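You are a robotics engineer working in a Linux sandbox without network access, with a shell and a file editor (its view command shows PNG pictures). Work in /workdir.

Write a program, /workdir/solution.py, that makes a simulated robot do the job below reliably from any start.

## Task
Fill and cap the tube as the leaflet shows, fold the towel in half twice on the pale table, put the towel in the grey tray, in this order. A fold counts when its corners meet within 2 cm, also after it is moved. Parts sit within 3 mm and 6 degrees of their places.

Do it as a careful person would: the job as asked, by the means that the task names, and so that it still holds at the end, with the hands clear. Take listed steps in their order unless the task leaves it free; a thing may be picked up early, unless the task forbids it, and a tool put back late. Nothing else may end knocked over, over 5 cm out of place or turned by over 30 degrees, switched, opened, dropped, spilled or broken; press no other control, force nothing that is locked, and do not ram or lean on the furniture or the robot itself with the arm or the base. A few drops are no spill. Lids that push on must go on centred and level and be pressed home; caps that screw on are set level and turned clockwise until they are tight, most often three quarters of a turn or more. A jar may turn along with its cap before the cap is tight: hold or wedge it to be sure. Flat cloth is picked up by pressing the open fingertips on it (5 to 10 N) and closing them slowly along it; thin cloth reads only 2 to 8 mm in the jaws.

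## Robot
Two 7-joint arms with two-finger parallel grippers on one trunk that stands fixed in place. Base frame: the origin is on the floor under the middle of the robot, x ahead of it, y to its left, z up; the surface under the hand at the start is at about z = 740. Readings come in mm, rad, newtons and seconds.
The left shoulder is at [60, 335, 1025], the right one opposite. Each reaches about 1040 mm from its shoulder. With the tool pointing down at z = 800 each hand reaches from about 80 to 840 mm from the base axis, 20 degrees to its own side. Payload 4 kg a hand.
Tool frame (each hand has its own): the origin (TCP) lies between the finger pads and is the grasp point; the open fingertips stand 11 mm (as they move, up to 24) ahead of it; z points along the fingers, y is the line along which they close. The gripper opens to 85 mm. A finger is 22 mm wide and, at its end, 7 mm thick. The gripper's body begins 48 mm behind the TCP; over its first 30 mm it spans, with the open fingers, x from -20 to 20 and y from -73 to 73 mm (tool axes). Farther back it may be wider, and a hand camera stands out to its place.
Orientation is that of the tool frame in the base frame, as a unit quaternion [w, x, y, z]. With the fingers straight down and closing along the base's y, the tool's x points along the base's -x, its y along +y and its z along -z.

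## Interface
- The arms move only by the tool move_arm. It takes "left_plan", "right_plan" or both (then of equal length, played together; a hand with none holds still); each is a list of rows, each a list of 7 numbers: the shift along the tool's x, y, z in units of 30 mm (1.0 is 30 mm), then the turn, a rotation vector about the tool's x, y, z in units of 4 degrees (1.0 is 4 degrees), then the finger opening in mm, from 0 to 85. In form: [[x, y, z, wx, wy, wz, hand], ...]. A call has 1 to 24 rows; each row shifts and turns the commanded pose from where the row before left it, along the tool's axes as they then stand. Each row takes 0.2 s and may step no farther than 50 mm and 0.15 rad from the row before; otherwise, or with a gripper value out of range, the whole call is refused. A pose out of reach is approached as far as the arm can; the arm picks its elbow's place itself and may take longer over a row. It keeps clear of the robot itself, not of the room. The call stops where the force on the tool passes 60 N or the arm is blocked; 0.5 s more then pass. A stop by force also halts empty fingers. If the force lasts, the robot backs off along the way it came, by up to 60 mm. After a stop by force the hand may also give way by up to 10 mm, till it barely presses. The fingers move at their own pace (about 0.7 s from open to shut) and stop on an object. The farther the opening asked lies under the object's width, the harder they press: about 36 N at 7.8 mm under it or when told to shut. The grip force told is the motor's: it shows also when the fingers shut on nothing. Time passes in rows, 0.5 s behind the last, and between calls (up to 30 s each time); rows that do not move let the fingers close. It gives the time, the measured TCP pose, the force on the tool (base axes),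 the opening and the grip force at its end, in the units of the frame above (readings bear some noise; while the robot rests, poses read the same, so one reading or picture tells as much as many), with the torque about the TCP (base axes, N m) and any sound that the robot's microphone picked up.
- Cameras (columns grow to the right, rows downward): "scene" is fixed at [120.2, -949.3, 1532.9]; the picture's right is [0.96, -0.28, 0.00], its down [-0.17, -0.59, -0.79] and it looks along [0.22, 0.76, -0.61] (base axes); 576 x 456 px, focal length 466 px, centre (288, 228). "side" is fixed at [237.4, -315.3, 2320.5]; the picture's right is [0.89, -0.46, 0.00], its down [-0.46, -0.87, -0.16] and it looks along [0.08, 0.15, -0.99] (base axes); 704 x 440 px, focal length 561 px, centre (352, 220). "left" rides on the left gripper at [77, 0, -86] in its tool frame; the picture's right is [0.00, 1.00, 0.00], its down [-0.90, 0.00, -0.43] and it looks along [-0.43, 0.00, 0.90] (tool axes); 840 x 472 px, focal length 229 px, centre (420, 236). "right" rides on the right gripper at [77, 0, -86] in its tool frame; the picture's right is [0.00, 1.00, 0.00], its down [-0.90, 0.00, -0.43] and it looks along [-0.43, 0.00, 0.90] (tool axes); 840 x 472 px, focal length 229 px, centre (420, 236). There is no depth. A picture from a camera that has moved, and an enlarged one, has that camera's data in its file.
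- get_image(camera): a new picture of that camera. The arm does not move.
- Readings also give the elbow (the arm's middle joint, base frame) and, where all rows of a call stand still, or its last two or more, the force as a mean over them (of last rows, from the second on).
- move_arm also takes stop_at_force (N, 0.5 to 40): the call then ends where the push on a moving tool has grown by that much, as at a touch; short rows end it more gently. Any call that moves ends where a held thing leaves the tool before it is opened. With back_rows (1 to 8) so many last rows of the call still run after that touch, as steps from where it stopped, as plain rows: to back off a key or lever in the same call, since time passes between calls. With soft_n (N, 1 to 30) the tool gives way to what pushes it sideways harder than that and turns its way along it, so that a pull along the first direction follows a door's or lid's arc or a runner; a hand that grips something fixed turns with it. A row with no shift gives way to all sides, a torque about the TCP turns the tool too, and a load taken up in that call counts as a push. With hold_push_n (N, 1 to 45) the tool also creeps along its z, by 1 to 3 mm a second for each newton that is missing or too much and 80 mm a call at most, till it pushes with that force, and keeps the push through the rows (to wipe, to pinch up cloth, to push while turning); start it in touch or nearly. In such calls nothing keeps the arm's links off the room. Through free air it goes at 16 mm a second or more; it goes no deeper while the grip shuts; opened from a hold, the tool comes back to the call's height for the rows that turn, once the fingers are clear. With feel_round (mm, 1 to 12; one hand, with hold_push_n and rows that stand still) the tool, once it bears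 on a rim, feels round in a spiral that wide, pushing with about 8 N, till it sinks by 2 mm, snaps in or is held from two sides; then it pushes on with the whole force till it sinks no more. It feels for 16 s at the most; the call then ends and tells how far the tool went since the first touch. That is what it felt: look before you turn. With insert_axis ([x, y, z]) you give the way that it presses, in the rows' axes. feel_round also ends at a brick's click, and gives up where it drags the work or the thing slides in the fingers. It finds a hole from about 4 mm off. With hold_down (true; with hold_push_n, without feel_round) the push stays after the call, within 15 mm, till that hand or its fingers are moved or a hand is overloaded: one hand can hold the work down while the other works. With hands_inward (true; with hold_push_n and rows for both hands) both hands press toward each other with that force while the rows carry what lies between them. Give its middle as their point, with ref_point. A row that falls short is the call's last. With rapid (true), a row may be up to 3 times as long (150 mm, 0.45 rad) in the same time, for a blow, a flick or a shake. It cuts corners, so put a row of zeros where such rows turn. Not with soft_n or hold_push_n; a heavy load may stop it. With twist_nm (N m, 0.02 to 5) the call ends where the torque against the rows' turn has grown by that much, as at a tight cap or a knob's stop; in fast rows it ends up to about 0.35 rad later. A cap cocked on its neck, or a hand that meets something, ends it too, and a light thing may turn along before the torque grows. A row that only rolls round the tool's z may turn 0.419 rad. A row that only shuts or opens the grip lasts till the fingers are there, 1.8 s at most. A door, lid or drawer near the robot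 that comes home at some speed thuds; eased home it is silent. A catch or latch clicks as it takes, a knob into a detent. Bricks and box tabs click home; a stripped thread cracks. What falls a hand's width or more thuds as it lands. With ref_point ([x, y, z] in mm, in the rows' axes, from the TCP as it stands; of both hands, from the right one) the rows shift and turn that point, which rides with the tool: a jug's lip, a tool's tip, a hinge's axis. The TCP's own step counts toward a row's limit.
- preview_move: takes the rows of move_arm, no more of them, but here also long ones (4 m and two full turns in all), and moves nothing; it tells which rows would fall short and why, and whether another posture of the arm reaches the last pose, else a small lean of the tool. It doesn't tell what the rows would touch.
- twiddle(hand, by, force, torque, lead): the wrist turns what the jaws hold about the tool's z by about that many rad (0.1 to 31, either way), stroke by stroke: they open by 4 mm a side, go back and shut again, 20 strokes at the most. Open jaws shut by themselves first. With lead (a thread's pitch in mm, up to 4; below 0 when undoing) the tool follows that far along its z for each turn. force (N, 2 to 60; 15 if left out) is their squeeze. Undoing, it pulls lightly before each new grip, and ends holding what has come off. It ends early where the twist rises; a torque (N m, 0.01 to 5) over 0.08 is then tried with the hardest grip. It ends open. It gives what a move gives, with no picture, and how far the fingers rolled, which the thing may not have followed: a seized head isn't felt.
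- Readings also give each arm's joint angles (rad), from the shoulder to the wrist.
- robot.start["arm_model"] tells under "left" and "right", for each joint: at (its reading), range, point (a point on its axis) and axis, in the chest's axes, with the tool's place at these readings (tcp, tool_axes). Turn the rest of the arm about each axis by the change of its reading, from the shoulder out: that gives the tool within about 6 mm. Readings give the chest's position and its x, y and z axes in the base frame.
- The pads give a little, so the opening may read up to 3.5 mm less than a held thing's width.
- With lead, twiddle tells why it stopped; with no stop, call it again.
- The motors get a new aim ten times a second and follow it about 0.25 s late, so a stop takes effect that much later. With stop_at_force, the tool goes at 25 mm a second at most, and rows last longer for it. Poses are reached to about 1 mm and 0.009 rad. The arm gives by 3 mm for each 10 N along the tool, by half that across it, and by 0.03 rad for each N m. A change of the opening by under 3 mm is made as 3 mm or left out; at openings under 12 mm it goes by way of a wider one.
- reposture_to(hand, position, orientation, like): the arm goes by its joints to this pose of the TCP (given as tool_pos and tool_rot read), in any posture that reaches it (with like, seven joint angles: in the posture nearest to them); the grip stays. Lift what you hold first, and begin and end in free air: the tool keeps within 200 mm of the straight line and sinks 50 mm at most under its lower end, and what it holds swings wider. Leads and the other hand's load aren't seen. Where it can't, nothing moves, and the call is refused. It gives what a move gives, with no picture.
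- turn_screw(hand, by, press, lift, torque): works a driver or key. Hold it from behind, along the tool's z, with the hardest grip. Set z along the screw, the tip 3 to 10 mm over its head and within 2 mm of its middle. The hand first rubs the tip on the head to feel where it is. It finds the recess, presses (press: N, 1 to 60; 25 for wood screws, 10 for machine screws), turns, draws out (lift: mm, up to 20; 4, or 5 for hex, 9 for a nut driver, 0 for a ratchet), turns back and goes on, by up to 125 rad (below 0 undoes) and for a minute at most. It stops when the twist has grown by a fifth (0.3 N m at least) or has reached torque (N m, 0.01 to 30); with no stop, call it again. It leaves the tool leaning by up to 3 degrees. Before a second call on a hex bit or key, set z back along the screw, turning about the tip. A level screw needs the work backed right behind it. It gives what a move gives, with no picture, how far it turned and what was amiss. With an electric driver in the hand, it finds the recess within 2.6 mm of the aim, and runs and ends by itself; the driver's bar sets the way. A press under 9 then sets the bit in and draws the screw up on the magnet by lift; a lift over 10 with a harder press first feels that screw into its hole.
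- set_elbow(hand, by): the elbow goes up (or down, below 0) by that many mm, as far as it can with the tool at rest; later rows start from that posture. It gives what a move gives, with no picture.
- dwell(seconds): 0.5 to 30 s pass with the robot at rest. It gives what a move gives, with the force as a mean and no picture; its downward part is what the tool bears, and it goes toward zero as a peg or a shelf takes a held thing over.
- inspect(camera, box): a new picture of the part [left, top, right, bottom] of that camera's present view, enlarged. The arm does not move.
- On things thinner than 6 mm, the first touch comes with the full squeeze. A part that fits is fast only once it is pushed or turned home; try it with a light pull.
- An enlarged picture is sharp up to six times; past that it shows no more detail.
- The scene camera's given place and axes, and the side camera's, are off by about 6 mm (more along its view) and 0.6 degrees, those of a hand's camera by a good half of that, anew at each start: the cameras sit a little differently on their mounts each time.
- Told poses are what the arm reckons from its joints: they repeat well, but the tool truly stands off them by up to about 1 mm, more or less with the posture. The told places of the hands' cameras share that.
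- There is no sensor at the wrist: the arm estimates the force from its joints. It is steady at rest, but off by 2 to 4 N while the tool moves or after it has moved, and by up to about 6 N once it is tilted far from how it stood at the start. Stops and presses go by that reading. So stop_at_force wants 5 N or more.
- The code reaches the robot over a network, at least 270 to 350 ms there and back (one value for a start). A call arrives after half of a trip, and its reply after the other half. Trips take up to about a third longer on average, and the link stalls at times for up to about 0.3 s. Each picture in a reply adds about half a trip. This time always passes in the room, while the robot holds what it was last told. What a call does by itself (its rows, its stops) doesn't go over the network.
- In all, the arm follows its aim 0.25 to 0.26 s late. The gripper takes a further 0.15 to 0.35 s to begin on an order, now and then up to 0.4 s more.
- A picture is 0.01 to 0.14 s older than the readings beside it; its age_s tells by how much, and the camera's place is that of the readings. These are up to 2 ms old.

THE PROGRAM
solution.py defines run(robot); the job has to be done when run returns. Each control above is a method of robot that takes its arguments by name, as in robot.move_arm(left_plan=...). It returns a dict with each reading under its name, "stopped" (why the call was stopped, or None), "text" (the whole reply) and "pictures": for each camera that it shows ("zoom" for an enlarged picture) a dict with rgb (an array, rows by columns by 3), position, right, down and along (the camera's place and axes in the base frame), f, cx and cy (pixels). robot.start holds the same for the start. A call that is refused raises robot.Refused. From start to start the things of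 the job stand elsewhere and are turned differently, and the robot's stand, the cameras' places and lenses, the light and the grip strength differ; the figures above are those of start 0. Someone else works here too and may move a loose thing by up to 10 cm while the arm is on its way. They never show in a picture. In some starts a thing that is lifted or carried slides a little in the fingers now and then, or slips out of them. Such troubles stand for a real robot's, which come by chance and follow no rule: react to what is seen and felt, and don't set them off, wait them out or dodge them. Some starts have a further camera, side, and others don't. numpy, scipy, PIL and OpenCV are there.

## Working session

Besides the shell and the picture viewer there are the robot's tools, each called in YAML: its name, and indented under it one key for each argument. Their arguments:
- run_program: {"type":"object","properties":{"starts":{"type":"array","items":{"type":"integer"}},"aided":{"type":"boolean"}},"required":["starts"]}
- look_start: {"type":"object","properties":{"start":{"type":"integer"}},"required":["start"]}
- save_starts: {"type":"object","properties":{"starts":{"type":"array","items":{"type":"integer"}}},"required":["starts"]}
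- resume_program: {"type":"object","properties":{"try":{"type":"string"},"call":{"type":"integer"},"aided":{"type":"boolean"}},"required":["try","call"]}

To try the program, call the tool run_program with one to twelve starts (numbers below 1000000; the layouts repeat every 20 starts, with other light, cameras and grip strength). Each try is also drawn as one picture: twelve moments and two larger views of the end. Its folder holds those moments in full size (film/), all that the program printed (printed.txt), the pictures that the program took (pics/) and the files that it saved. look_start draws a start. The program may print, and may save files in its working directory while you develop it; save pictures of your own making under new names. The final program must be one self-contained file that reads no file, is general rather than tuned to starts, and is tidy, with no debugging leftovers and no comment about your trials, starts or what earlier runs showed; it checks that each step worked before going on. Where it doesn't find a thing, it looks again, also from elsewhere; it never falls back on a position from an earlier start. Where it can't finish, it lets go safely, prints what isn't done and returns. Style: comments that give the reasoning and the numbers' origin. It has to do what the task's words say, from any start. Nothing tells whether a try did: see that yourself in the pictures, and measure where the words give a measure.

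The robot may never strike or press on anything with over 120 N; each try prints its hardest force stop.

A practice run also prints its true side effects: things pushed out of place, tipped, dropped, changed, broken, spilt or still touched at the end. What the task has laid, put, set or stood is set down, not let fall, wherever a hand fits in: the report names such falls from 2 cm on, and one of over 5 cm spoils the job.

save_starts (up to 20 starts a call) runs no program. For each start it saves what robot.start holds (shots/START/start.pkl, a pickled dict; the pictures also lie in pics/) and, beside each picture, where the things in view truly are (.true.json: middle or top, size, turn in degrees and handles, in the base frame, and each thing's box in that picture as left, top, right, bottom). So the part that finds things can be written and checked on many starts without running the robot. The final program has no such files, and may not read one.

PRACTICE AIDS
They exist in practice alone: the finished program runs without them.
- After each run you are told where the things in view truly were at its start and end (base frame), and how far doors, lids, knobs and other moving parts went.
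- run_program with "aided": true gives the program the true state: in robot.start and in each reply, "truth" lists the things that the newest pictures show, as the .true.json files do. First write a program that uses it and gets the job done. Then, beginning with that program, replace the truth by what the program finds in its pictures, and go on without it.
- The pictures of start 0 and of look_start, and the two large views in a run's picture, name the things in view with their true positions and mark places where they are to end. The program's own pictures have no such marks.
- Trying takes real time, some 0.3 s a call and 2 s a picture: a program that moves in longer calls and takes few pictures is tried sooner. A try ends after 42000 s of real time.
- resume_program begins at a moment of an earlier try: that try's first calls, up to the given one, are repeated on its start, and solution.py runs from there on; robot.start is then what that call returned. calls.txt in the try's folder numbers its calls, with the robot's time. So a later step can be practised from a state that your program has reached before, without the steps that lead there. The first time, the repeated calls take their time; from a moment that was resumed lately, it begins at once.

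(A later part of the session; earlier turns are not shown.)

```bash
cd /workdir; sed -n 1,330p src/g_towel.py
```

```text
# ---------------------------------------------------------------- folding the towel

LONG, SHORT = 452.0, 276.0  # the towel's sides, measured in pictures of it lying flat
HALVED, PACKET = (225.0, 281.0), (222.0, 139.0)  # its outline's when it is folded once and twice
LAYER = 5.0  # how much higher each layer of cloth lies
LEFT, AHEAD = np.array([0.0, 1.0]), np.array([1.0, 0.0])
INSET = 15.0  # from the side edge to the middle of a finger that pinches a corner
BITE = 35.0  # how much cloth a pinch draws up between the pads
ONE_LAYER = 5.45  # the most that a pinch of one layer reads: it is bent double, and each sheet is 2.2 thick
THIN = 3.45  # under that, the hem is not bent double between the pads, and may slip out
PARKED = (400, 310, 1070)  # the left hand waits over the board
MEET = 20.0  # corners are to meet within this; their distance is measured to about 1 mm
TIME_LIMIT, ONE_ROUND = 2400, 450  # seconds for the whole job, and for spreading and folding once


class Amiss(Failed):
    """The towel does not lie or hang as the next step needs it."""


def tips_at(xy, height, yaw, lean=(0, 0)):
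    """The pose that has the shut fingertips, where the cloth leaves them, so high over the table."""
    pose = Pose(at(xy, TABLE + height), yaw, lean)
    return pose.but(by=-finger_reach(4) * pose.axes[:, 2])


def eased(hand, xy, height, yaw):
    """The same, leaning ahead or back where the arm would be cramped or overstretched."""
    poses = [tips_at(xy, height, yaw, (lean, 0)) for lean in range(-24, 25, 6)]
    return min(poses, key=lambda pose: strain(hand, pose) + length(pose.lean) / 30)


def nearest_yaw(yaw, near):
    return yaw + 180 * round((near - yaw) / 180)


class TowelJob:
    """A heap shows no corners that can be trusted. So the towel is hung from a tip and laid out as
    a tail, till the other end of a long hem shows. By that hem it is spread, by a short hem it is
    folded once, and by a side again. Each result is measured in a picture before the next step."""

    def __init__(self, arms, board, tube):
        self.arms, self.board, self.tube = arms, board, tube
        self.tray = self.leaflet = None
        # The far left corner of the room for folding. The hand is 146 mm wide, and the tube's cap 82.
        self.far, self.left = None, min(board.corners[:, 1].min() - 15, tube.foot[1] - 125, 130)
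        self.limit = None  # how far out the towel may lie, for the leaflet's sake
        self.doubled = False  # whether its layers lie edge on edge, so that a tip holds several corners
        self.lead = None  # where a corner was left lying
        self.gap = None  # between the corners, as last measured

    # -- looking

    def hover(self, hand, spot, z, yaw):
        """Takes a hand over a spot and looks."""
        here = self.arms.pose(hand)
        self.go({hand: [here.but(z=max(here.p[2], min(z, 960))), Pose(at(spot, z), yaw)]})
        self.arms.raise_elbow(hand)
        return self.arms.look(hand)

    def locate_tray(self, yaw):
        for spot in ([self.tray.centre] if self.tray else []) + [(430, -470), (430, -370), (430, -570)]:
            view = self.hover("right", spot, 1070, yaw)
            tray = find_tray(view)
            if tray and length(tray.centre - spot) > 60:
                view = self.hover("right", tray.centre, 1070, yaw)
                tray = find_tray(view)
            if tray:
                self.tray = tray
                return view
        raise Failed("the tray was not found")

    def survey(self):
        """Finds the tray, and by it how the right camera sits, then the room for folding."""
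        self.park_left(90)
        sightings = [(self.locate_tray(yaw), np.c_[self.tray.corners, [TRAY_RIM] * 4]) for yaw in (-20, -200, -110)]
        self.arms.mount["right"] = camera_mount(sightings)
        self.tray = find_tray(sightings[-1][0]) or self.tray
        note('mount', self.arms.mount["right"], self.tray.centre, self.tray.half, heading(self.tray.axes[0]))
        for spot in ((470, -160), (540, -130), (400, -200)):
            view = self.hover("right", spot, 1080, -90)
            self.leaflet = rising_line(view, view.blue, 530, 800, 0.04)
            if self.leaflet:
                break
        else:
            raise Failed("the leaflet behind the towel was not found")
        foot, normal = self.leaflet
        self.limit = min(585, *((foot @ normal - y * normal[1]) / normal[0] - 50 for y in (self.left, self.left - 280)))
        self.far = min(555, self.limit)  # the left hand has to reach the folded towel's right edge
        note('lane', self.far, self.left, foot, normal)

    def overlook(self, z, next_yaw):
        """The towel's outline from above, with the left hand out of the way."""
        self.park_left(next_yaw)
        for spot in ((self.far - 110, self.left - 170), self.tray.centre, (380, self.left - 30)):
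            outline = Outline(self.hover("right", spot, 1060, -90), z)
            if outline.area > 4000:  # a sixth of the folded towel
                middle = outline.points.mean(axis=0)
                if middle[1] < spot[1] - 150:  # there the fingers hide it
                    outline = Outline(self.hover("right", (spot[0], middle[1]), 1060, -90), z)
                return outline
        raise Failed("the towel was not found")

    def clearance(self, pose):
        """Between the hand, its fingers open, and the leaflet, tube, tray's rim and board."""
        points = pose.to_base(HAND_SHAPE)
        z = points[:, 2]
        foot, normal = self.leaflet
        return min(0.85 * ((foot - points[:, :2]) @ normal + 0.6 * (z - TABLE)).min(),  # it leans back by 31 degrees
                   np.maximum(np.linalg.norm(points[:, :2] - self.tube.foot[:2], axis=1) - Cap.RADIUS, z - 960).min() - 10,
                   np.maximum(abs(self.tray.distance(points) + 4) - 8, z - TRAY_RIM).min(),
                   np.maximum(self.board.distance(points), z - BOARD - 4).min() + 10)

    # -- moving

    def go(self, ways, step=45.0):
        if not self.arms.move(ways, step):
            note('@SHORT', self.arms.now["stopped"])
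            raise Amiss(self.arms.now["stopped"] or "a pose was out of reach")

    def both(self, way, step=45.0):
        """Takes the hands through a list of pairs of poses."""
        self.go(dict(zip(HANDS, map(list, zip(*way)))), step)

    def span(self):
        return length(np.subtract(*(self.arms.pose(hand).to_base([0, 0, finger_reach(4)]) for hand in HANDS)))

    def rest(self):
        """Lets what hangs from the hands stop swinging."""
        self.arms.now = self.arms.robot.dwell(seconds=1.5)

    def park_left(self, yaw):
        """The arms part first, then the left hand rises over the tube."""
        left, right = (self.arms.pose(hand) for hand in HANDS)
        aside = right.but(p=(right.p[0], min(right.p[1], self.left - 220)), z=max(right.p[2], 880))
        if length(left.p - PARKED) > 20:
            out = left.but(p=(left.p[0], max(left.p[1], self.left - 30)), z=max(left.p[2], 880), lean=(0, 0))
            self.go({"left": out, "right": aside})
            self.arms.raise_elbow("left")
            self.go({"left": [out.but(z=max(left.p[2], 1040)), Pose(PARKED, yaw)]})
            self.arms.raise_elbow("left")
        elif right.p[1] > PARKED[1] - 250:  # there the right hand could not rise past the left one
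            self.go({"right": aside})

    def reach_over(self, grips, opening):
        """The hands come to stand over their grips. For a grip with both, the right arm reaches
        across in front of the left wrist, with a few cm to spare if its elbow stands plumb. The
        left hand passes over the tube and comes down before that."""
        overs = {hand: grip.but(z=860) for hand, grip in grips.items()}
        if len(overs) == 2 and self.arms.pose("left").p[1] > self.left + 30:
            waiting = np.minimum(overs["right"].p[:2], (self.far, self.left - 200))
            self.reach_over({"right": overs["right"].but(p=waiting)}, opening)
            if self.arms.elbow_aside("right") > 20:
                self.arms.plumb_arm("right")
        for hand, over in sorted(overs.items()):
            self.arms.opening[hand] = opening
            here = self.arms.pose(hand)
            way = [here.but(z=max(here.p[2], 860))]
            if here.p[1] > self.left + 30:
                way += [over.but(p=(over.p[0], max(over.p[1], self.left - 20)), z=max(here.p[2] - 30, 860)),
                        over.but(p=(over.p[0], max(over.p[1], self.left - 90)))]
            self.go({hand: [*way, over]})

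    def pinch(self, grips, opening, layers=1, push=6, least=1.2):
        """Presses the open fingertips on the cloth, closes them slowly along it and lifts a
        little. True if each hand then holds more than `least` mm of cloth."""
        touch = finger_reach(opening) - finger_reach(4) + 3 * layers + 1
        self.arms.opening.update({hand: opening for hand in grips})
        self.go({hand: grip.but(by=(0, 0, touch + 25)) for hand, grip in grips.items()}, 30)
        self.arms.move({hand: grip.but(by=(0, 0, touch)) for hand, grip in grips.items()}, 13, stop_at_force=15)
        steps = [*np.arange(opening, 11, -12), 0]
        for _ in range(3):  # the call may end before the fingers are shut
            self.arms.fingers(list(grips), steps, hold_push_n=push)
            widest = max(grips, key=self.arms.width)
            if self.arms.width(widest) < 13 or self.arms.now[widest + "_gripper_force"] > 15:
                break
            steps = [step for step in steps if step < self.arms.width(widest) - 3]
        for hand in grips:  # cloth gives way under a first squeeze, which may then stay at 10 N
            for _ in range(3):
                if self.arms.now[hand + "_gripper_force"] > min(22, 0.8 * self.arms.strength) or self.arms.width(hand) < 1.2:
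                    break
                self.arms.fingers([hand], [self.arms.width(hand) + 4, 0])
        note('@pinched', *grips)
        self.arms.move({hand: self.arms.pose(hand).but(by=(0, 0, 35)) for hand in grips}, 20)
        if layers > 1: note('@lifted', *grips)
        return all(self.arms.width(hand) > least for hand in grips)

    def let_go(self, hands, opening=40):
        self.arms.fingers(hands, [opening])
        self.go({hand: self.arms.pose(hand).but(by=(0, 0, 80)) for hand in hands}, 25)

    def put_back(self, hands, opening=60):
        """Lowers what these hands still hold to the table, lets go and rises."""
        holding = [hand for hand in hands if self.arms.opening[hand] == 0 and self.arms.width(hand) > 1.2]
        if holding:
            self.arms.move({hand: self.arms.pose(hand).but(z=TABLE + 50) for hand in holding}, 25, stop_at_force=15)
        self.arms.fingers(hands, [opening])
        self.arms.move({hand: self.arms.pose(hand).but(z=max(self.arms.pose(hand).p[2], 880)) for hand in hands})

    # -- taking hold

    def tip_grip(self, tip, near_yaw):
        """The right hand's fingers come down on either side of a tip and gather it between them.
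        On a doubled towel they both stand on the top layer instead, and close along a hem: across
        the weave the cloth would shear and not rise."""
        if self.doubled:
            spots = [(tip.p + 45 * along + 25 * side * left_of(along), heading(along) + 90, 0)
                     for along, side in zip(tip.edges, (1, -1))]
        else:
            spots = [(tip.p + depth * tip.inward, heading(tip.inward) + askew, (abs(askew) + depth) / 10)
                     for depth in (25, 35, 45) for askew in (0, -15, 15, -30, 30)]
        grips = [(tips_at(spot, 0, yaw), cost + abs(yaw - near_yaw) / 90)
                 for spot, way, cost in spots for yaw in way + 180 * np.arange(-3, 3) if -290 <= yaw <= -5]
        able = [(pose, cost + strain("right", pose) + max(0, 25 - self.clearance(pose)) / 5) for pose, cost in grips
                if self.clearance(pose) > 6 and strain("right", pose) < 3]
        return min(able, key=lambda pair: pair[1], default=[None])[0]

    def take_tip(self, outline):
        """The right hand takes the tip that is most likely to be a corner. Returns the wrist's
        yaw against the way in which the cloth leaves the tip."""
        if self.lead is None:  # a corner juts out farthest from a heap
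            tips = sorted(outline.tips, key=lambda tip: -length(tip.p - outline.points.mean(axis=0)))
        else:
            tips = sorted(outline.tips, key=lambda tip: length(tip.p - self.lead) - 60 * tip.clean)
        self.lead = None
        for tip in [tip for tip in tips if self.tip_grip(tip, -70)][:3]:
            grip = self.tip_grip(tip, -70)
            opening, push = (34 if self.doubled else 70), 6
            for left_over in (3, 2, 1, 0):
                self.reach_over({"right": grip}, opening)
                expected, tip = tip, Outline(self.arms.look("right"), CLOTH + 4, tip.p).tip_near(tip.p, 40)
                grip = tip and self.tip_grip(tip, grip.yaw)
                note('tip', tip, opening)
                if not grip:
                    break
                if length(tip.p - expected.p) > 20:
                    continue
                # The wider the fingers start and the harder they push, the more layers they draw up.
                if not self.pinch({"right": grip}, opening, push=push):
                    opening, push = min(opening + 11, 70), min(push + 2, 10)
                elif self.doubled and left_over and self.arms.width("right") > ONE_LAYER + 0.2:
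                    self.put_back(["right"], opening)
                    opening, push = max(opening - 6, 22), max(push - 1, 4)
                else:
                    return grip.yaw - heading(tip.inward)
        # With no tip free, any place will do to get the towel out into the open.
        grip = tips_at(outline.points.mean(axis=0), 0, -90)
        if self.clearance(grip) > 6:
            self.reach_over({"right": grip}, 70)
            if self.pinch({"right": grip}, 70):
                return 0
        raise Amiss("the towel could not be taken up")

    @staticmethod
    def hem_grip(hand, tip, edge, near_yaw, bite=BITE):
        """Next to a corner, one finger stands 10 mm outside the given edge, the other on the
        cloth. Far from its shoulder the hand leans along the edge."""
        along = tip.edges[edge]
        point = tip.p + INSET * along + (bite - 22.5) * left_of(along) * (-1 if edge else 1)
        grips = [tips_at(point, 0, nearest_yaw(heading(along), near_yaw), lean * along) for lean in (0, 6, 12, 18)]
        return min(grips, key=lambda grip: strain(hand, grip) + length(grip.lean) / 12)

    def take_corners(self, corners):
        """corners gives each hand a tip, the edge to pinch it by and about the wrist's yaw. True
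        if the hands then hold corners: a fold may look like one, but reads thicker in the jaws."""
        whole_hem = len(corners) == 2  # that is sure to end in corners, and folding needs a firm hold on them
        thin = THIN if whole_hem else 1.2
        for bite, least in ((BITE, thin), (BITE + 5, thin), (BITE + 9, 1.2)):
            self.reach_over({hand: self.hem_grip(hand, *corner) for hand, corner in corners.items()}, 45)
            for hand, (tip, edge, yaw) in corners.items():
                seen = Outline(self.arms.look(hand), CLOTH, tip.p).tip_near(tip.p, 40)
                note('@corner', hand, seen)
                if seen is None or abs(seen.angle - 90) > 30:
                    return False
                corners[hand] = seen, edge, yaw
            grips = {hand: self.hem_grip(hand, *corner, bite) for hand, corner in corners.items()}
            if min(map(self.clearance, grips.values())) < 3:
                return False
            self.pinch(grips, 45)
            if not whole_hem and self.arms.width("left") > ONE_LAYER:
                break
            corners = {hand: corner for hand, corner in corners.items() if not least < self.arms.width(hand) < ONE_LAYER}
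            if not corners:
                return True
            self.put_back(list(corners), 45)
        return False

    # -- spreading

    def lay_tail(self, yaw):
        """Hangs the towel from the right hand and lays its lower half out as a tail to the left.
        Returns the outline."""
        x, y = self.far - 150, self.left - 50
        self.park_left(150)
        here = self.arms.pose("right")
        self.go({"right": [here.but(z=max(here.p[2], 950)), Pose([x, y - 60, 1290], yaw, (20, 15)),
                           Pose([x, y, 1310], yaw, (20, 20))]}, 35)
        self.rest()
        self.go({"right": [Pose([x, y - 90, 1260], yaw, (15, 12)), Pose([x, y - 380, 1020], yaw)]}, 35)
        return Outline(self.hover("left", (x, y - 70), 1030, 150))

    def take_side_corner(self, outline):
        """A corner beside the tail with one edge leading to the right hand is the end of the long
        hem. The left hand takes it. Returns which way along x the cloth lay from it, 0 if it
        proved to be a fold, and None if there was no such corner."""
        right = self.arms.pose("right")
        ends = [(length(right.p[:2] - tip.p), angle_between(tip.edges[edge], right.p[:2] - tip.p), tip, edge)
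                for tip in outline.tips for edge in (0, 1) if tip.clean and tip.p[1] > right.p[1] + 70]
        note('@tail', right.yaw, *[f for e in ends if e[1] < 60 for f in (e[2], 'd%d a%d e%d' % (e[0], e[1], e[3]))])
        ends.sort(key=lambda end: abs(end[0] - 220) + 2 * abs(end[2].angle - 90) + end[1] / 9)
        for distance, askew, tip, edge in ends:
            grip = self.hem_grip("left", tip, edge, 90)
            if 130 < distance < 266 and askew < 28 and strain("left", grip) < 2 and self.clearance(grip) > 6:
                self.go({"right": right.but(by=(0, -60, -45))}, 25)  # makes room without a pull on the hem
                if self.take_corners({"left": (tip, edge, 90)}):
                    return -1 if edge else 1
                self.put_back(["left"])
                return 0
        return None

    def stretch_hem(self, side):
        """Lifts the long hem between the hands and draws it out. Returns their distance, or None
        if that is not the hem's."""
        left, right = (self.arms.pose(hand) for hand in HANDS)
        x, y = self.far - 150, self.left - 40
        # First the rest of the towel is lifted off the hem, and its wing turned toward the left.
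        yaw = np.clip(right.yaw - 90 * side, -290, -10)
        self.both([(left.but(by=(-15, 25, 70)),
                    eased("right", (x + 50 * side, left.p[1] - 210), 360, (right.yaw + yaw) / 2)),
```

```bash
cd /workdir; sed -n 330,640p src/g_towel.py
```

```text
                    eased("right", (x + 50 * side, left.p[1] - 210), 360, (right.yaw + yaw) / 2)),
                   (eased("left", (x, y), 340, 90), eased("right", (x, y - 330), 340, yaw))], 35)
        note('@lifted', *HANDS)
        self.arms.move({"right": eased("right", (x, y - 450), 340, yaw)}, 10, stop_at_force=6)
        span = self.span()
        note('@taut', span, self.arms.now['right_force'])
        return span - 15 if span < 435 else None

    def lay_sheet(self, side, span):
        """Lays the towel out by its long hem so that it trails on the side where it lay when the
        left hand took it; the other way that corner would roll over. The short hem hangs straight
        under the left hand. True if it has landed flat, and then the hands have let go."""
        free, yaw = SHORT - BITE + 5, self.arms.pose("right").yaw
        landing = np.array([self.limit - SHORT / 2 - 5 + side * SHORT / 2, self.left - 48])

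        def poses(along, height):  # the right hand is over the tray
            spot = landing - side * along * AHEAD
            return eased("left", spot, height, 90), eased("right", spot - span * LEFT, max(height, 65), yaw)

        if span:
            self.both([poses(80, 340), poses(-25, free + 25)], 30)
            self.rest()
            note('@hanging')
            self.both([poses(0, free), poses(60, free - 18), poses(free - 75, 110)], 25)
            corner = Outline(self.arms.look("left"), CLOTH, landing).tip_near(landing + INSET * LEFT, 60)
            note('@sheet', side, landing, corner)
            if corner and corner.clean:
                self.both([poses(free - 15, 45), poses(free + 10, 24)], 20)
                self.let_go(HANDS, 50)
                return True
        span = 330
        self.both([poses(free - 100, 130)], 30)
        self.put_back(["left"])
        return False

    @staticmethod
    def short_hem(outline):
        """What take_corners needs for the short hem at the towel's left end, or None. A pleat in it
        does no harm, as the hands will draw it out."""
        ends = [tip for tip in outline.tips if abs(tip.angle - 90) < 30 and tip.inward[1] < 0]
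        for far in ends:
            for near in ends:
                along = unit(near.p - far.p)
                in_line = min(along @ far.edges[0], -along @ near.edges[1]) > 0.75
                if in_line and SHORT - 70 < far.p[0] - near.p[0] < SHORT + 15:
                    return {"left": (near, 1, 180), "right": (far, 0, -180)}
        return None

    def lay_out(self, twist):
        """From a tip in the right hand to a sheet on the table. Failing that, the towel is put
        down so that its lowest point, which has to be a corner, can be taken next."""
        x = self.far - 150
        # The hems land on top of the tail if the cloth leaves the fingers about the way they
        # travel. A turn to either side brings out one neighbouring corner or the other.
        yaws = [yaw for yaw in (np.array([-70, -28, -110, 20, -152, 110]) + twist) % 360 - 360 if -295 < yaw < -15]
        for yaw in [*yaws, yaws[0]]:
            outline = self.lay_tail(yaw)
            end = outline.points[np.argmax(outline.points[:, 1])]
            self.doubled = end[1] - self.arms.pose("right").p[1] < 160  # from a single corner it would be 250
            note('tailend', end, end[1] - self.arms.pose("right").p[1])
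            if self.doubled:
                self.lead = np.array([x, self.left - 400])
                self.park_left(150)
                self.go({"right": [tips_at(self.lead, 440, yaw), tips_at((x, self.left - 110), 200, yaw),
                                   tips_at((x + 50, self.left - 100), 45, yaw)]}, 30)
                return
            side = self.take_side_corner(outline)
            if side and self.lay_sheet(side, self.stretch_hem(side)):
                self.lead = np.array([x, self.left + 60])
                return
            tip = outline.tip_near(end, 30)
            if yaw in yaws[2:] and side is None and tip and tip.clean:
                break
        self.lead = end
        self.park_left(150)
        self.go({"right": [tips_at((x + 30, self.left - 330), 180, yaw), tips_at((x + 90, self.left - 330), 45, yaw)]}, 30)

    def spread(self):
        """From any heap to both hands on the corners of a short hem."""
        hem = None
        while self.arms.now["time_s"] < TIME_LIMIT:
            try:
                outline = self.overlook(CLOTH + 4, 170)
                note('@heap', self.doubled, self.lead, *outline.tips)
                hem = not hem and not self.doubled and self.short_hem(outline)  # one that failed is not tried again
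                if not hem:
                    self.lay_out(self.take_tip(outline))
                elif self.take_corners(hem):
                    return
            except (Amiss, ValueError) as trouble:  # the latter from a picture with nothing to measure
                print(f"Spreading the towel anew: {trouble}.")
                note('@amiss', trouble)
            self.put_back(HANDS)
        raise Failed("the time ran out")

    # -- folding

    def lower_hem(self, middle, across):
        """The middle and direction of a hem that lies about there, or None unless it lies flat."""
        tips = []
        for hand, side in zip(HANDS, (1, -1)):
            spot = middle + side * SHORT / 2 * across
            tips.append(Outline(self.arms.look(hand), CLOTH, spot).tip_near(spot, 70))
        note('@landed', *tips)
        if not all(tip and tip.clean for tip in tips) or abs(length(tips[0].p - tips[1].p) - SHORT) > 12:
            return None
        return (tips[0].p + tips[1].p) / 2, unit(tips[0].p - tips[1].p)

    def first_fold(self):
        """Lifts the held hem till the towel hangs free, lays half of it out from the lower hem
        on, away from the robot, and brings the held hem back onto that."""
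        half, free, span = LONG / 2, LONG - BITE + 5, max(self.span(), 240)  # free is what hangs from the fingertips
        aim = np.array([self.far - half - 5, self.left - 150]), LEFT

        def poses(hem, back, height, lean=0, shift=0):
            middle, across = hem
            return [tips_at(middle - back * left_of(across) + (side * span / 2 + shift) * across, height,
                            heading(across) % 360 + turned, lean * AHEAD) for side, turned in ((1, 0), (-1, -360))]

        # The hands swing round to stand side by side while the towel comes off the table.
        left, right = (self.arms.pose(hand).p[:2] for hand in HANDS)
        start, way = (left + right) / 2, heading(left - right) % 360
        self.both([poses((start + share * (aim[0] + 80 * AHEAD - start), toward(way + share * (90 - way))),
                         0, 80 + 300 * share) for share in np.linspace(0, 1, 6)], 30)
        for _ in range(2):
            self.both([poses(aim, 80, 380), poses(aim, -30, free + 16, -6)], 25)
            self.rest()
            note('@hanging')
            # A hem that comes straight down tucks itself under. So it glides in, and is dragged a little.
            self.both([poses(aim, 0, free, -6), poses(aim, 60, free - 18, -6), poses(aim, half + 30, half - 28)], 22)
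            hem = self.lower_hem(*aim)
            if hem:
                break
        else:
            self.both([poses(aim, 110, 150)], 25)  # away from the leaflet
            raise Amiss("the lower hem did not land flat")
        # Cloth hangs straight down, so it is laid on a slope of 45 degrees. How high that way
        # runs decides where the fold forms; after that a pull only slides the whole towel.
        # In the second fold the inner layers will stand out by about 20 mm in all (pi times the
        # layers' distance in the bend). A shift of half that now shares it between the two sides.
        shift = 9.5
        self.both([poses(hem, half - 8, half - 31, 0, shift / 4), poses(hem, 93, 73, 0, 0.8 * shift)], 15)
        hem = self.lower_hem(*hem) or hem
        self.both([poses(hem, 57, 35, 0, shift), poses(hem, 35, 17, 0, shift)], 15)
        note('@down')
        # The pinched hem is bent back on itself and may stay so. Half open, the fingers brush it flat.
        self.doubled = True
        self.arms.fingers(HANDS, [30])
        note('@opened')
        self.both([poses(hem, 10, 17, -6, shift), poses(hem, -18, 17, -8, shift)], 10)
        self.let_go(HANDS, 45)
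        note('@FOLD1')
        self.check_corners(hem[0] - SHORT / 2 * hem[1], (-left_of(hem[1]), hem[1]), CLOTH, 6, -270, MEET)

    def check_corners(self, spot, ways, lowest, stack, yaw, limit):
        """Measures the corners that lie on one another at a spot, the lowest at that height and
        the top one so much above it. Their hems show to a camera a little outside them."""
        inward = np.sum(ways, axis=0)
        view = self.hover("right", spot - 25 * inward + CAMERA[0] * toward(yaw), 860, yaw)
        close = self.arms.enlarge("right", view, [at(spot, lowest), at(spot + 45 * inward, lowest + stack)], 24)
        corners = stacked_corners(close, spot, ways, lowest + stack, lowest + stack / 4)
        self.gap, self.lead = max(length(a - b) for a in corners for b in corners), spot
        note('@gap', self.gap, *corners)
        if self.gap > limit and self.arms.now["time_s"] < TIME_LIMIT - ONE_ROUND:
            raise Amiss(f"the corners lie {self.gap:.0f} mm apart")

    def folded(self, outline, size):
        """The corners of an outline that is a smooth rectangle of this size; otherwise the fold has failed."""
        rough = outline.corners
        self.lead = rough[1]  # there the hems end, should it have to be undone
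        corners = [outline.corner_at(rough[i], unit(rough[i - 1] - rough[i]), unit(rough[i - 3] - rough[i]))
                   for i in range(4)]
        if any(corner is None for corner in corners):
            raise Amiss("the folded towel has no straight edges")
        sides = np.linalg.norm(corners - np.roll(corners, -1, 0), axis=1)
        fill = outline.area / np.prod(2 * Box(outline.points).half)
        note('corners', *corners, 'sides', sides, 'box', 2 * Box(outline.points).half, 'fill', 100 * fill, 'creases', outline.creases(20))
        if abs(sides - [*size, *size]).max() > 17 or fill < 0.89 or outline.creases(20) > 450:
            raise Amiss("the towel does not lie folded edge on edge")
        return np.array(corners)

    def edge_seen(self, edge, inward):
        """The near and far end of an edge, each from the hand that is over it, or None."""
        ahead = unit(edge[1] - edge[0])
        seen = [Outline(self.arms.look(hand), CLOTH + 3, spot).corner_at(spot, side * ahead, inward * left_of(ahead))
                for hand, spot, side in zip(HANDS, edge, (1, -1))]
        note('@edge', *seen)
        return None if any(corner is None for corner in seen) else np.array(seen)

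    def second_fold(self):
        """Takes both ends of the right edge over to the left one."""
        # The finger drags the top layer over the lower one. So the bite is only as deep as it takes
        # to get both, or that layer would be the taut one in the bend and stand out afterwards.
        bite = 43
        opening, inset = bite + 10, INSET + 3
        free, half = SHORT - bite + 3, SHORT / 2 - 12  # the bend takes up 24 mm

        def poses(edge, back, height, lean=0):
            ahead, span = unit(edge[1] - edge[0]), length(held[1] - held[0]) - 2 * inset - 3
            return [tips_at(edge[0] + along * ahead - back * left_of(ahead), height,
                            heading(ahead) + turned, lean * left_of(ahead))
                    for along, turned in ((inset, 0), (inset + span, -180))]

        def grips(edge):  # the lean puts one finger on the table and the other on two layers
            return dict(zip(HANDS, poses(edge, opening / 2 - bite, 0, 6)))

        for _ in range(3):
            corners = self.folded(self.overlook(CLOTH + 2, 30), HALVED)
            held, lying = corners[[2, 3]], corners[[1, 0]]  # near, far
            with suppress(Amiss):  # a move that falls short has done the fold no harm yet
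                self.reach_over(grips(held), opening)
                held = self.edge_seen(held, 1)
                if held is not None and self.pinch(grips(held), opening, 2, 8, least=3.6):  # a sheet reads 2.2
                    break
            self.put_back(HANDS)
        else:
            raise Amiss("both layers of the edge could not be taken")
        self.both([poses(held, -48, 45), poses(held, half - free + 5, free - half + 3)], 15)
        # When they are let go, the outer layer springs 38 mm ahead and the inner one 48. The way
        # ends with a slight pull, which draws the outer layer tight round the inner one. At the
        # near end the corner to meet lies hidden, inside the outline by the first fold's shift.
        for way in (((half + 8, free - half), (101, 70)), ((72, 42), (42, 32))):
            seen = self.edge_seen(lying, -1)
            lying = lying if seen is None else seen
            aim = lying - np.outer((10, 0), left_of(unit(lying[1] - lying[0])))
            self.both([poses(aim, *point) for point in way], 15)
        note('@down')
        self.let_go(HANDS, 70)
        note('@FOLD2')

    def check_packet(self, outline, lowest):
        """The corners of the towel when it lies folded twice; otherwise a fold has failed."""
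        corners = self.folded(outline, PACKET)
        along = unit(corners[0] - corners[1])
        self.check_corners(corners[1], (along, -left_of(along)), lowest, 21, -45, MEET - 1)  # the top layer hides a little
        return corners

    def take_packet(self, aside):
        """Takes all four layers by the end with the corners, which keeps those together, and lifts
        the packet till it hangs. Returns how far it hangs down."""
        opening, bite = 84, 66
        for _ in range(3):
            corners = self.check_packet(self.overlook(CLOTH + 3 * LAYER, 180), CLOTH)
            end, other = corners[[1, 2]].mean(axis=0), corners[[0, 3]].mean(axis=0)
            inward, free = unit(other - end), length(other - end) - bite + 10
            # The lean keeps the outer finger on the table, where it gets under the lowest layer.
            spot = end + (bite - opening / 2) * inward + aside * left_of(inward)
            grip = tips_at(spot, 0, heading(inward) - 90, 13 * inward)
            self.reach_over({"right": grip}, opening)
            seen = Outline(self.arms.look("right"), CLOTH + 2 * LAYER, end).corner_at(corners[1], inward, -left_of(inward))
            note('@seen', seen)
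            if seen is not None and length(seen - corners[1]) < 15 and self.pinch({"right": grip}, opening, 4, 10, least=9):
                self.go({"right": [tips_at(end + 110 * inward, 100, grip.yaw),
                                   tips_at(end + 150 * inward, free + 60, grip.yaw)]}, 22)
                return free
            self.put_back(["right"], 75)
        raise Amiss("not all layers of the folded towel could be taken")

    def put_in_tray(self):
        """Lays the packet along the tray, toward the robot."""
        grip_aside, floor = 15, 4
        free = self.take_packet(grip_aside)
        print(f"Folded twice, the corners {self.gap:.0f} mm apart.")

        def pose(along, height, lean=0, aside=grip_aside):  # along the tray from where the lower end is to lie
            ahead = self.tray.axes[0]
            return tips_at(self.tray.centre + (PACKET[0] / 2 - 5 - along) * ahead + aside * left_of(ahead), floor + height,
                           heading(ahead) - 90, lean * ahead)

        self.go({"right": pose(110, free + 90)}, 22)
        note('@hanging')
        self.tray = find_tray(self.arms.look("right")) or self.tray
        note('tray', self.tray.centre, self.tray.half, heading(self.tray.axes[0]))
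        self.go({"right": [pose(20, free + 60), pose(-35, free + 32)]}, 25)
        self.rest()
        self.go({"right": [pose(-30, free), pose(25, free - 20), pose(free - 30, 55), pose(free, 16, 6)]}, 15)
        note('@down')
        self.arms.fingers(["right"], [25, 35, 45, 55])  # slowly, or the top layer would flip back
        self.let_go(["right"], 75)
        note('@MOVED laid')
        # The pinch may leave a ridge in the top layer. The fingertips brush it out toward the hem.
        self.arms.opening["right"] = 20
        stroke = (115, 70), (115, 26), (212, 26), (212, 100)
        self.go({"right": [pose(along, height, aside=35) for along, height in stroke]}, 16)
        self.arms.opening["right"] = 85
        note('@TRAY')
        view = self.hover("right", self.tray.centre, 1000, -90)
        self.tray = find_tray(view) or self.tray
        corners = self.check_packet(Outline(view, CLOTH + floor + 3 * LAYER), CLOTH + floor)
        note('inside', self.tray.distance(corners))
        if self.tray.distance(corners).max() > -8:  # the rim is 8 mm wide
            raise Amiss("the towel does not lie inside the tray")
        self.go({"right": self.arms.pose("right").but(by=(40, 0, 140))})

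    def run(self):
        """A fold that has gone wrong can't be put right where it lies, so the towel is spread anew."""
        self.survey()
        while True:
            self.spread()
            self.lead = None
            try:
                self.first_fold()
                print(f"Folded once, the corners {self.gap:.0f} mm apart.")
                self.second_fold()
                self.put_in_tray()
                return
            except (Amiss, ValueError) as trouble:
                print(f"Folding the towel anew: {trouble}.")
                note('@AMISS', trouble)
                self.put_back(HANDS)
```

```bash
cd /workdir; cat src/f_cloth.py src/a_geom.py src/b_view.py
```

```text
# ---------------------------------------------------------------- the towel in pictures

WORK_LOW, WORK_HIGH = np.array([100, -760]), np.array([800, 330])  # where the towel is looked for
CLOTH = TABLE + 3  # the middle of one layer


def left_of(v):
    return np.array([-v[1], v[0]])


class Outline:
    """The towel's outline on the level z, anticlockwise, a point to each millimetre. Where the
    towel shows in pieces, it is the largest one, or the largest near a given spot."""

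    def __init__(self, view, z=CLOTH, spot=None):
        # Seen at a glancing angle the cloth greys. Against wood (-0.4) it still shows then.
        plan = self.plan = view.plan(view.teal, z, WORK_LOW, WORK_HIGH, 0)
        by_wood = (ndimage.maximum_filter(plan, 21) > 0.4) & (ndimage.minimum_filter(plan, 21) < -0.2)
        teal = plan > np.where(by_wood, 0.15, 0.3)
        teal = cv2.morphologyEx(np.uint8(teal), cv2.MORPH_CLOSE, np.ones((5, 5)))
        contours = cv2.findContours(teal, cv2.RETR_EXTERNAL, cv2.CHAIN_APPROX_NONE)[0]
        if spot is not None:
            contours = [c for c in contours if cv2.pointPolygonTest(c, (spot - WORK_LOW)[::-1], True) > -50]
        points = max(contours, key=cv2.contourArea, default=np.zeros((3, 1, 2)))[:, 0, ::-1] + WORK_LOW
        self.area = cv2.contourArea(np.float32(points), True)
        if self.area < 0:
            points, self.area = points[::-1], -self.area
        points = ndimage.gaussian_filter1d(np.float64(points), 1.5, axis=0, mode="wrap")
        points = np.vstack([points, points[:1]])
        run = np.r_[0, np.cumsum(np.linalg.norm(np.diff(points, axis=0), axis=1))]
        self.points = np.column_stack([np.interp(np.arange(run[-1] + 0.01), run, c) for c in points.T])

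    def angles(self, reach):
        """The inner angle at each point, between the points `reach` mm before and behind it."""
        a, b = (np.roll(self.points, shift, 0) - self.points for shift in (-reach, reach))
        return np.degrees(np.arctan2(a[:, 0] * b[:, 1] - a[:, 1] * b[:, 0], (a * b).sum(1))) % 360

    @cached_property
    def tips(self):
        if len(self.points) < 100:  # a speck, or nothing at all
            return []
        sharp = (self.angles(15) + self.angles(40)) / 2
        found = np.flatnonzero((sharp == ndimage.minimum_filter1d(sharp, 41, mode="wrap")) & (sharp < 135))
        return [Tip(np.roll(self.points, -i, 0)) for i in found]

    @cached_property
    def corners(self):
        """Of a towel that lies square: far left, near left, near right and far right."""
        axes = Box(self.points).axes
        if abs(axes[0, 0]) <= abs(axes[0, 1]):
            axes = np.array([axes[1] * np.sign(axes[1, 0]), axes[0] * np.sign(axes[0, 1])])
        return np.array([self.points[np.argmax(self.points @ (np.array(way) @ axes))]
                         for way in ((1, 1), (-1, 1), (-1, -1), (1, -1))])

    def creases(self, depth):
        """How many mm2 of grey lines, which are hems or steep folds, lie deeper inside than this."""
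        inside = cv2.fillPoly(np.zeros(self.plan.shape, np.uint8), [np.int32(self.points - WORK_LOW)[:, ::-1]], 1)
        lines = ndimage.black_tophat(ndimage.gaussian_filter(self.plan, 1), 15) > 0.12
        return int(np.sum(lines & (ndimage.distance_transform_edt(inside) > depth)))

    def corner_at(self, spot, *ways):
        """Where the two edges meet that leave from about this spot in these ways, or None. The
        outline's own point would not do for layers that lie a little askew."""
        for _ in range(2):
            for way in ways:
                along, aside = ((self.points - spot) @ np.transpose([way, left_of(way)])).T
                edge = aside[(18 < along) & (along < 65) & (abs(aside) < 40)]
                if len(edge) < 25:
                    return None
                spot = spot + np.median(edge) * left_of(way)
        return spot

    def tip_near(self, spot, within=np.inf):
        near = [tip for tip in self.tips if length(tip.p - spot[:2]) < within]
        return min(near, key=lambda tip: length(tip.p - spot[:2]), default=None)


class Tip:
    """A point of the outline that juts out. edges are the ways in which the outline leaves it,
    the second one anticlockwise of the first, and runs tell how far it follows each of them."""

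    def __init__(self, points):
        self.sides = points[:len(points) // 2], points[:len(points) // 2:-1]
        self.p, self.edges, self.runs, feet = points[0], [], [], []
        self.end = points[0]  # where the outline itself turns
        for side in self.sides:
            near = side[8:60] if len(side) > 20 else side
            edge = np.linalg.svd(near - near.mean(axis=0))[2][0]
            self.edges.append(edge * np.sign(edge @ (near[-1] - self.p)))
            feet.append(near.mean(axis=0))
            astray = abs((side - feet[-1]) @ left_of(edge)) > 3 + 0.06 * np.arange(len(side))
            self.runs.append(int(np.argmax(np.r_[astray[8:], True])) + 8)
        self.angle = (heading(self.edges[1]) - heading(self.edges[0])) % 360
        self.inward = toward(heading(self.edges[0]) + self.angle / 2)
        # A corner that lies single and flat is square, and blur only rounds it a little.
        self.clean = 72 < self.angle < 112 and min(self.runs) > 55
        if self.clean:
            crossing = feet[0] + self.edges[0] * np.linalg.solve(np.transpose(self.edges), feet[1] - feet[0])[0]
            self.clean = length(crossing - self.p) < 9
            self.p = crossing if self.clean else self.p


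def stacked_corners(view, spot, ways, top_z, low_z):
    """The corners that show in a close look at a stack of them: the top layer's, and the two
    that jut out farthest from the outline. ways lead from about there along the edges."""
    # Each hem draws a thin line, which parts the top layer from the ones below. It is many
    # times as steep as the weave and the grain.
    slope = np.linalg.norm([ndimage.gaussian_gradient_magnitude(c, 1.2) for c in np.moveaxis(view.logs, -1, 0)], axis=0)
    cloth = ndimage.binary_opening(view.teal > 0.2, iterations=2)
    patch = ndimage.label(ndimage.binary_opening(cloth & (slope <= 3 * np.median(slope[cloth])), iterations=4))[0]
    pixels = np.argwhere(np.ones_like(cloth))[:, ::-1] + 0.5
    top, low = (view.on_level(pixels, z)[:, :2] for z in (top_z, low_z))
    inward = np.sum(ways, axis=0)
    well_inside = patch.ravel()[np.linalg.norm(top - spot - 42 * inward, axis=1) < 12]
    top_patch = np.bincount(well_inside[well_inside > 0]).argmax()
    top = top[patch.ravel() == top_patch] - inward  # the line hides its last millimetre
    low = low[cloth.ravel() & (np.linalg.norm(low - spot, axis=1) < 45)]
    return np.array([top[np.argmin(top @ inward)], *(low[np.argmin(low @ (inward + 2 * way))] for way in ways)])


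TRAY_HALF, TRAY_RIM = np.array([160.0, 105.0]), TABLE + 30


def find_tray(view, margin=0.25):
    """The dark grey rectangle of the tray's rim, or None. The robot's stand is grey too and
    may adjoin it in the picture, so a rectangle of the right size is placed first."""
    red, green, blue = np.moveaxis(view.plan(view.logs, TRAY_RIM, WORK_LOW, WORK_HIGH), -1, 0)
    teal = view.plan(view.teal, TRAY_RIM, WORK_LOW, WORK_HIGH) > 0.3
    table = np.s_[160:600, 80:800]
    cooler = blue - red - np.nanpercentile((blue - red)[table], 25)
    darker = np.nanpercentile(green[table], 75) - green
    # The tray is cooler than the wood by 0.4. In glare the wood's red clips and that shrinks, so
    # less and less is asked of what is darker than the table.
    grey = np.float32((cooler > np.where(darker > 0.1, margin, 0.25)) & (cooler < 1) & (green > 3.2) & ~teal)
    cells = np.mgrid[-180:181:4, -180:181:4].transpose(1, 2, 0)
    best = 0, None, None
    for angle in range(-45, 46, 3):
        out = (abs(cells @ np.transpose([toward(angle), toward(angle + 90)])) - TRAY_HALF).max(axis=-1)
        inside, around = (-30 < out) & (out < 0), (0 < out) & (out < 16)
        score = cv2.filter2D(grey[::4, ::4], -1, np.float32(inside / inside.sum() - around / around.sum()),
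                             borderType=cv2.BORDER_CONSTANT)
        if score.max() > best[0]:
            best = score.max(), 4 * np.array(np.unravel_index(score.argmax(), score.shape)), angle
    if best[0] < 0.6:
        return find_tray(view, margin - 0.13) if margin > -0.1 else None
    cells = np.argwhere(ndimage.binary_opening(grey, iterations=2))
    out = (abs((cells - best[1]) @ np.transpose([toward(best[2]), toward(best[2] + 90)])) - TRAY_HALF).max(axis=-1)
    return Box(cells[out < 9] + WORK_LOW)


def rising_line(view, channel, near, far, faint):
    """The straight line across the towel's place, between two values of x, beyond which a channel
    is higher than before it. Returns a point on it and its normal, or None if there is none."""
    low, high = np.array([near - 120, -260]), np.array([far + 120, 40])
    towel = ndimage.binary_dilation(view.plan(view.teal, TABLE, low, high) > 0.2, iterations=6)
    plan = np.where(towel, np.nan, view.plan(channel, TABLE, low, high))
    x, y = np.mgrid[near - 30:far + 30, low[1]:high[1]:3]
    best = 0.55, None
    for slope in np.arange(-0.5, 0.51, 0.02):
        rows = plan[np.int32(x + slope * (y + 110)) - low[0], y - low[1]]
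        before, beyond = (np.mean([np.roll(rows, side * d, 0) for d in (2, 4, 6, 9)], axis=0) for side in (1, -1))
        step = (beyond - before)[30:-30] / faint
        # The cap lets a whole faint line beat a bold stretch; the rest finds the line's middle.
        seen = np.maximum(np.isfinite(step).sum(axis=1), 50)
        score = np.nansum(np.clip(step, -1, 1) + np.clip(step, 0, 4) / 20, axis=1) / seen
        if score.max() > best[0]:
            best = score.max(), (np.array([near + score.argmax(), -110.0]), unit([1, -slope]))
    return best[1]
"""Fills and caps the shuttle tube, folds the towel twice and lays it in the tray.

Lengths are in mm and angles in degrees, in the base frame unless said otherwise.
"""
from contextlib import suppress
from functools import cached_property

import cv2
import numpy as np
from scipy import ndimage
from scipy.optimize import least_squares
from scipy.spatial.transform import Rotation

HANDS = ("left", "right")
UP = np.array([0.0, 0.0, 1.0])
DOWN = np.diag([-1.0, 1.0, -1.0])  # tool axes with the fingers down, closing along y
TABLE = 740.0


class Failed(Exception):
    """A step that could not be done, even when tried again."""


class Dropped(Exception):
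    """What a hand carried has left it."""


# ---------------------------------------------------------------- geometry

def length(v):
    return float(np.linalg.norm(v))


def unit(v):
    return np.asarray(v, float) / max(length(v), 1e-9)


def heading(v):
    return float(np.degrees(np.arctan2(v[1], v[0])))


def toward(angle):
    return np.array([np.cos(np.radians(angle)), np.sin(np.radians(angle))])


def at(xy, z):
    return np.array([xy[0], xy[1], z], float)


def turn(vector):
    """The matrix of a rotation vector given in degrees."""
    return Rotation.from_rotvec(np.radians(vector)).as_matrix()


def angle_between(a, b):
    return float(np.degrees(np.arccos(np.clip(unit(a) @ unit(b), -1, 1))))


def swing(a, b):
    """The least rotation that takes direction a to direction b."""
    return turn(unit(np.cross(a, b)) * angle_between(a, b))


class Pose:
    """A tool pose. yaw turns the down-pointing hand about the vertical and is not wrapped,
    as the wrist has end stops. lean is level, and tells where the fingers point and how far."""

    def __init__(self, p, yaw, lean=(0, 0)):
        self.p, self.yaw, self.lean = np.array(p, float), float(yaw), np.array(lean, float)

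    @classmethod
    def of(cls, p, axes, near_yaw):
        lean = unit(axes[:2, 2]) * angle_between(axes[:, 2], -UP)
        yaw = heading(-(swing(axes[:, 2], -UP) @ axes)[:, 0])
        return cls(p, yaw + 360 * round((near_yaw - yaw) / 360), lean)

    @cached_property
    def axes(self):
        return turn([self.lean[1], -self.lean[0], 0]) @ turn([0, 0, self.yaw]) @ DOWN

    def but(self, p=None, z=None, by=(0, 0, 0), yaw=None, lean=None):
        q = self.p.copy()
        if p is not None:
            q[:len(p)] = p
        if z is not None:
            q[2] = z
        q[:len(by)] += by
        return Pose(q, self.yaw if yaw is None else yaw, self.lean if lean is None else lean)

    def mix(self, other, t):
        return Pose(self.p + t * (other.p - self.p), self.yaw + t * (other.yaw - self.yaw),
                    self.lean + t * (other.lean - self.lean))

    def to_base(self, points):
        return self.p + np.asarray(points) @ self.axes.T

    def to_tool(self, points):
        return (np.asarray(points) - self.p) @ self.axes


def finger_reach(opening):
    """How far the fingertips stand ahead of the TCP. They swing on 57 mm links, from the
    stated 11 mm when open to 24 mm when shut."""
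    return 24 - 57 * (0.9956 - np.sqrt(1 - (opening / 114 - 0.094) ** 2))


# ---------------------------------------------------------------- pictures

class View:
    """A picture with its camera. mount corrects the camera's told place (three shifts and
    three turns in its own axes)."""

    def __init__(self, picture, mount=np.zeros(6)):
        self.picture = picture
        self.rgb = np.asarray(picture["rgb"])
        self.f, self.centre = picture["f"], np.array([picture["cx"], picture["cy"]], float)
        self.remount(mount)

    def remount(self, mount):
        told = np.array([self.picture[k] for k in ("right", "down", "along")], float).T
        self.eye = np.array(self.picture["position"], float) + told @ mount[:3]
        self.axes = told @ turn(mount[3:])

    # Ratios of colours hardly change with shade or exposure. The added 8 grey levels keep
    # the grain of dark pixels out of them.
    @cached_property
    def logs(self):
        return np.log(cv2.GaussianBlur(self.rgb.astype(np.float32), (0, 0), 0.8) + 8)

    @cached_property
    def blue(self):
        """High on the cap, and higher on corks and clear plastic than on any wood."""
        return self.logs[..., 2] - self.logs[..., 0]

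    @cached_property
    def yellow(self):
        """High on the shuttles' skirts alone."""
        red, green, blue = np.moveaxis(self.logs, -1, 0)
        return green - blue - abs(green - red)

    @cached_property
    def is_yellow(self):
        return self.yellow > np.median(self.yellow) + 0.25

    @cached_property
    def clear(self):
        """Blue, but for the skirts and their mirror images in the tube's wall."""
        skirts = cv2.dilate(np.uint8(self.yellow > np.median(self.yellow) + 0.15), np.ones((5, 5)))
        return np.where(skirts, np.float32(np.nan), self.blue)

    @cached_property
    def green(self):
        """High on the band under each cork."""
        return self.logs[..., 1] - np.maximum(self.logs[..., 0], self.logs[..., 2])

    @cached_property
    def teal(self):
        """About 1 on the towel, and under 0.2 on wood, tray, wall and cap."""
        red, green, blue = np.moveaxis(self.logs, -1, 0)
        return np.minimum(green, blue) - red - 3 * np.maximum(0, blue - green - 0.1)

    def pixels(self, points):
        local = (np.asarray(points, float) - self.eye) @ self.axes
        return self.centre + self.f * local[..., :2] / np.maximum(local[..., 2:], 1e-3)

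    def on_level(self, pixels, z):
        """Where the rays through these pixels meet the height z."""
        flat = (np.asarray(pixels, float) - self.centre) / self.f
        rays = flat @ self.axes[:, :2].T + self.axes[:, 2]
        return self.eye + rays * (z - self.eye[2]) / rays[..., 2:]

    @staticmethod
    def read(image, pixels, outside=np.nan):
        grid = np.clip(pixels - 0.5, -9, 9999).astype(np.float32)
        return cv2.remap(image, grid[..., 0], grid[..., 1], cv2.INTER_LINEAR,
                         borderValue=(outside,) * 3)

    def plan(self, image, z, low, high, outside=np.nan):
        """The image as a map of the level z, 1 mm a cell; [i, j] lies at low + (i, j)."""
        x, y = np.meshgrid(np.arange(low[0], high[0]), np.arange(low[1], high[1]), indexing="ij")
        return self.read(image, self.pixels(np.stack([x, y, np.full(x.shape, z)], -1)), outside)


class Ring:
    """A circle that shows in one channel of a picture as a step down from its inside to its
    outside. Only the part within `arc` degrees of the direction `side` is used."""

    def __init__(self, view, channel, centre, axis, radius, side=UP, arc=180):
        self.view, self.channel = view, channel
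        axis = unit(axis)
        side = side if arc < 180 else np.array([1, 0.3, 0])
        first = unit(side - (side @ axis) * axis)
        angles = np.radians(np.linspace(-arc, arc, 72))[:, None]
        self.outward = np.cos(angles) * first + np.sin(angles) * np.cross(axis, first)
        self.points = centre + radius * self.outward

    def find_edges(self, reach):
        """Finds the steepest step up to `reach` mm off each point of the ring."""
        middle = self.view.pixels(self.points)
        along = np.gradient(middle, axis=0)
        normal = along[:, ::-1] * [1, -1] / (np.linalg.norm(along, axis=1, keepdims=True) + 1e-9)
        normal *= np.sign(((self.view.pixels(self.points + self.outward) - middle) * normal).sum())
        scale = self.view.f / ((self.points - self.view.eye) @ self.view.axes[:, 2])  # px per mm
        gap = max(0.8, 1 / scale.mean())
        offsets = np.linspace(-reach, reach, 41)
        inside, outside = (
            self.view.read(getattr(self.view, self.channel), middle[:, None]
                           + (offsets + shift)[None, :, None] * (scale[:, None] * normal)[:, None])
            for shift in (-gap, gap))
        steps = ndimage.uniform_filter1d(np.nan_to_num(inside - outside), 3, axis=0)
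        best = steps.argmax(axis=1)
        strength = np.where((best > 0) & (best < 40), steps.max(axis=1), 0)
        self.usable = strength > max(0.2 * np.median(strength), 0.01)
        self.found = middle + (offsets[best] * scale)[:, None] * normal
        self.normal = normal / scale[:, None]

    def misfit(self, ring):
        """How far (mm) the edges found for this ring lie from another one."""
        return ((ring.view.pixels(ring.points) - self.found) * self.normal).sum(axis=1)[self.usable]


def ring_votes(plan, radius, faint):
    """At each cell of a map, the share of a ring around it on which the map falls outward.
    Slopes above `faint` (per mm) all count alike, so a whole weak ring beats a crisp arc."""
    gx, gy = np.nan_to_num(np.gradient(cv2.GaussianBlur(plan, (0, 0), 1.5)))
    size = np.maximum(np.hypot(gx, gy), faint)
    x, y = np.mgrid[-50:51, -50:51]
    r = np.maximum(np.hypot(x, y), 1)
    band = abs(r - radius) < 1.5
    return -sum(cv2.filter2D(g / size, -1, (band * d / r / band.sum()).astype(np.float32))
                for g, d in ((gx, x), (gy, y)))


def line_votes(plan, radius, faint):
    """The same for a thin bright ring: the share of it that stands above the map 3 mm to
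    either side. The edge of a solid thing earns nothing."""
    def shifted(image, by):
        return cv2.warpAffine(image, np.float32([[1, 0, -by[1]], [0, 1, -by[0]]]), image.shape[::-1])

    plan = cv2.GaussianBlur(np.nan_to_num(plan, nan=9), (0, 0), 0.8)
    total = 0
    for angle in np.arange(0, 180, 7.5):
        out, along = toward(angle), toward(angle + 90)
        line = (plan + shifted(plan, 2 * along) + shifted(plan, -2 * along)) / 3
        crest = np.clip((line - np.maximum(shifted(line, 3 * out), shifted(line, -3 * out)) - 0.002) / faint, 0, 1)
        crest = np.maximum(shifted(crest, out), shifted(crest, -out))  # a millimetre of leeway
        total = total + shifted(crest, radius * out) + shifted(crest, -radius * out)
    return total / 48


def fit_rings(rings_of, guess, spread, reaches=(6, 3, 2)):
    """Fits the figures of a model, rings_of(figures), to the edges in its pictures. Each figure
    is held to its guess by its spread. Returns them and the share of the rings that was seen."""
    guess = np.array(guess, float)
    figures = guess.copy()
    for reach in reaches:
        seen = rings_of(figures)
        for ring in seen:
            ring.find_edges(reach)

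        def misfit(other):
            off = np.concatenate([a.misfit(b) for a, b in zip(seen, rings_of(other))])
            # The logarithm lets stray edges go; neighbouring points err alike, hence the third.
            soft = np.sign(off) * np.sqrt(np.log1p((off / (0.25 * reach)) ** 2))
            return np.concatenate([soft / 3, (other - guess) / spread])

        figures = least_squares(misfit, figures, x_scale=spread, max_nfev=15).x
    shares = [np.sum(abs(a.misfit(b)) < 0.8) / len(a.points) for a, b in zip(seen, rings_of(figures))]
    return figures, np.array(shares)
```

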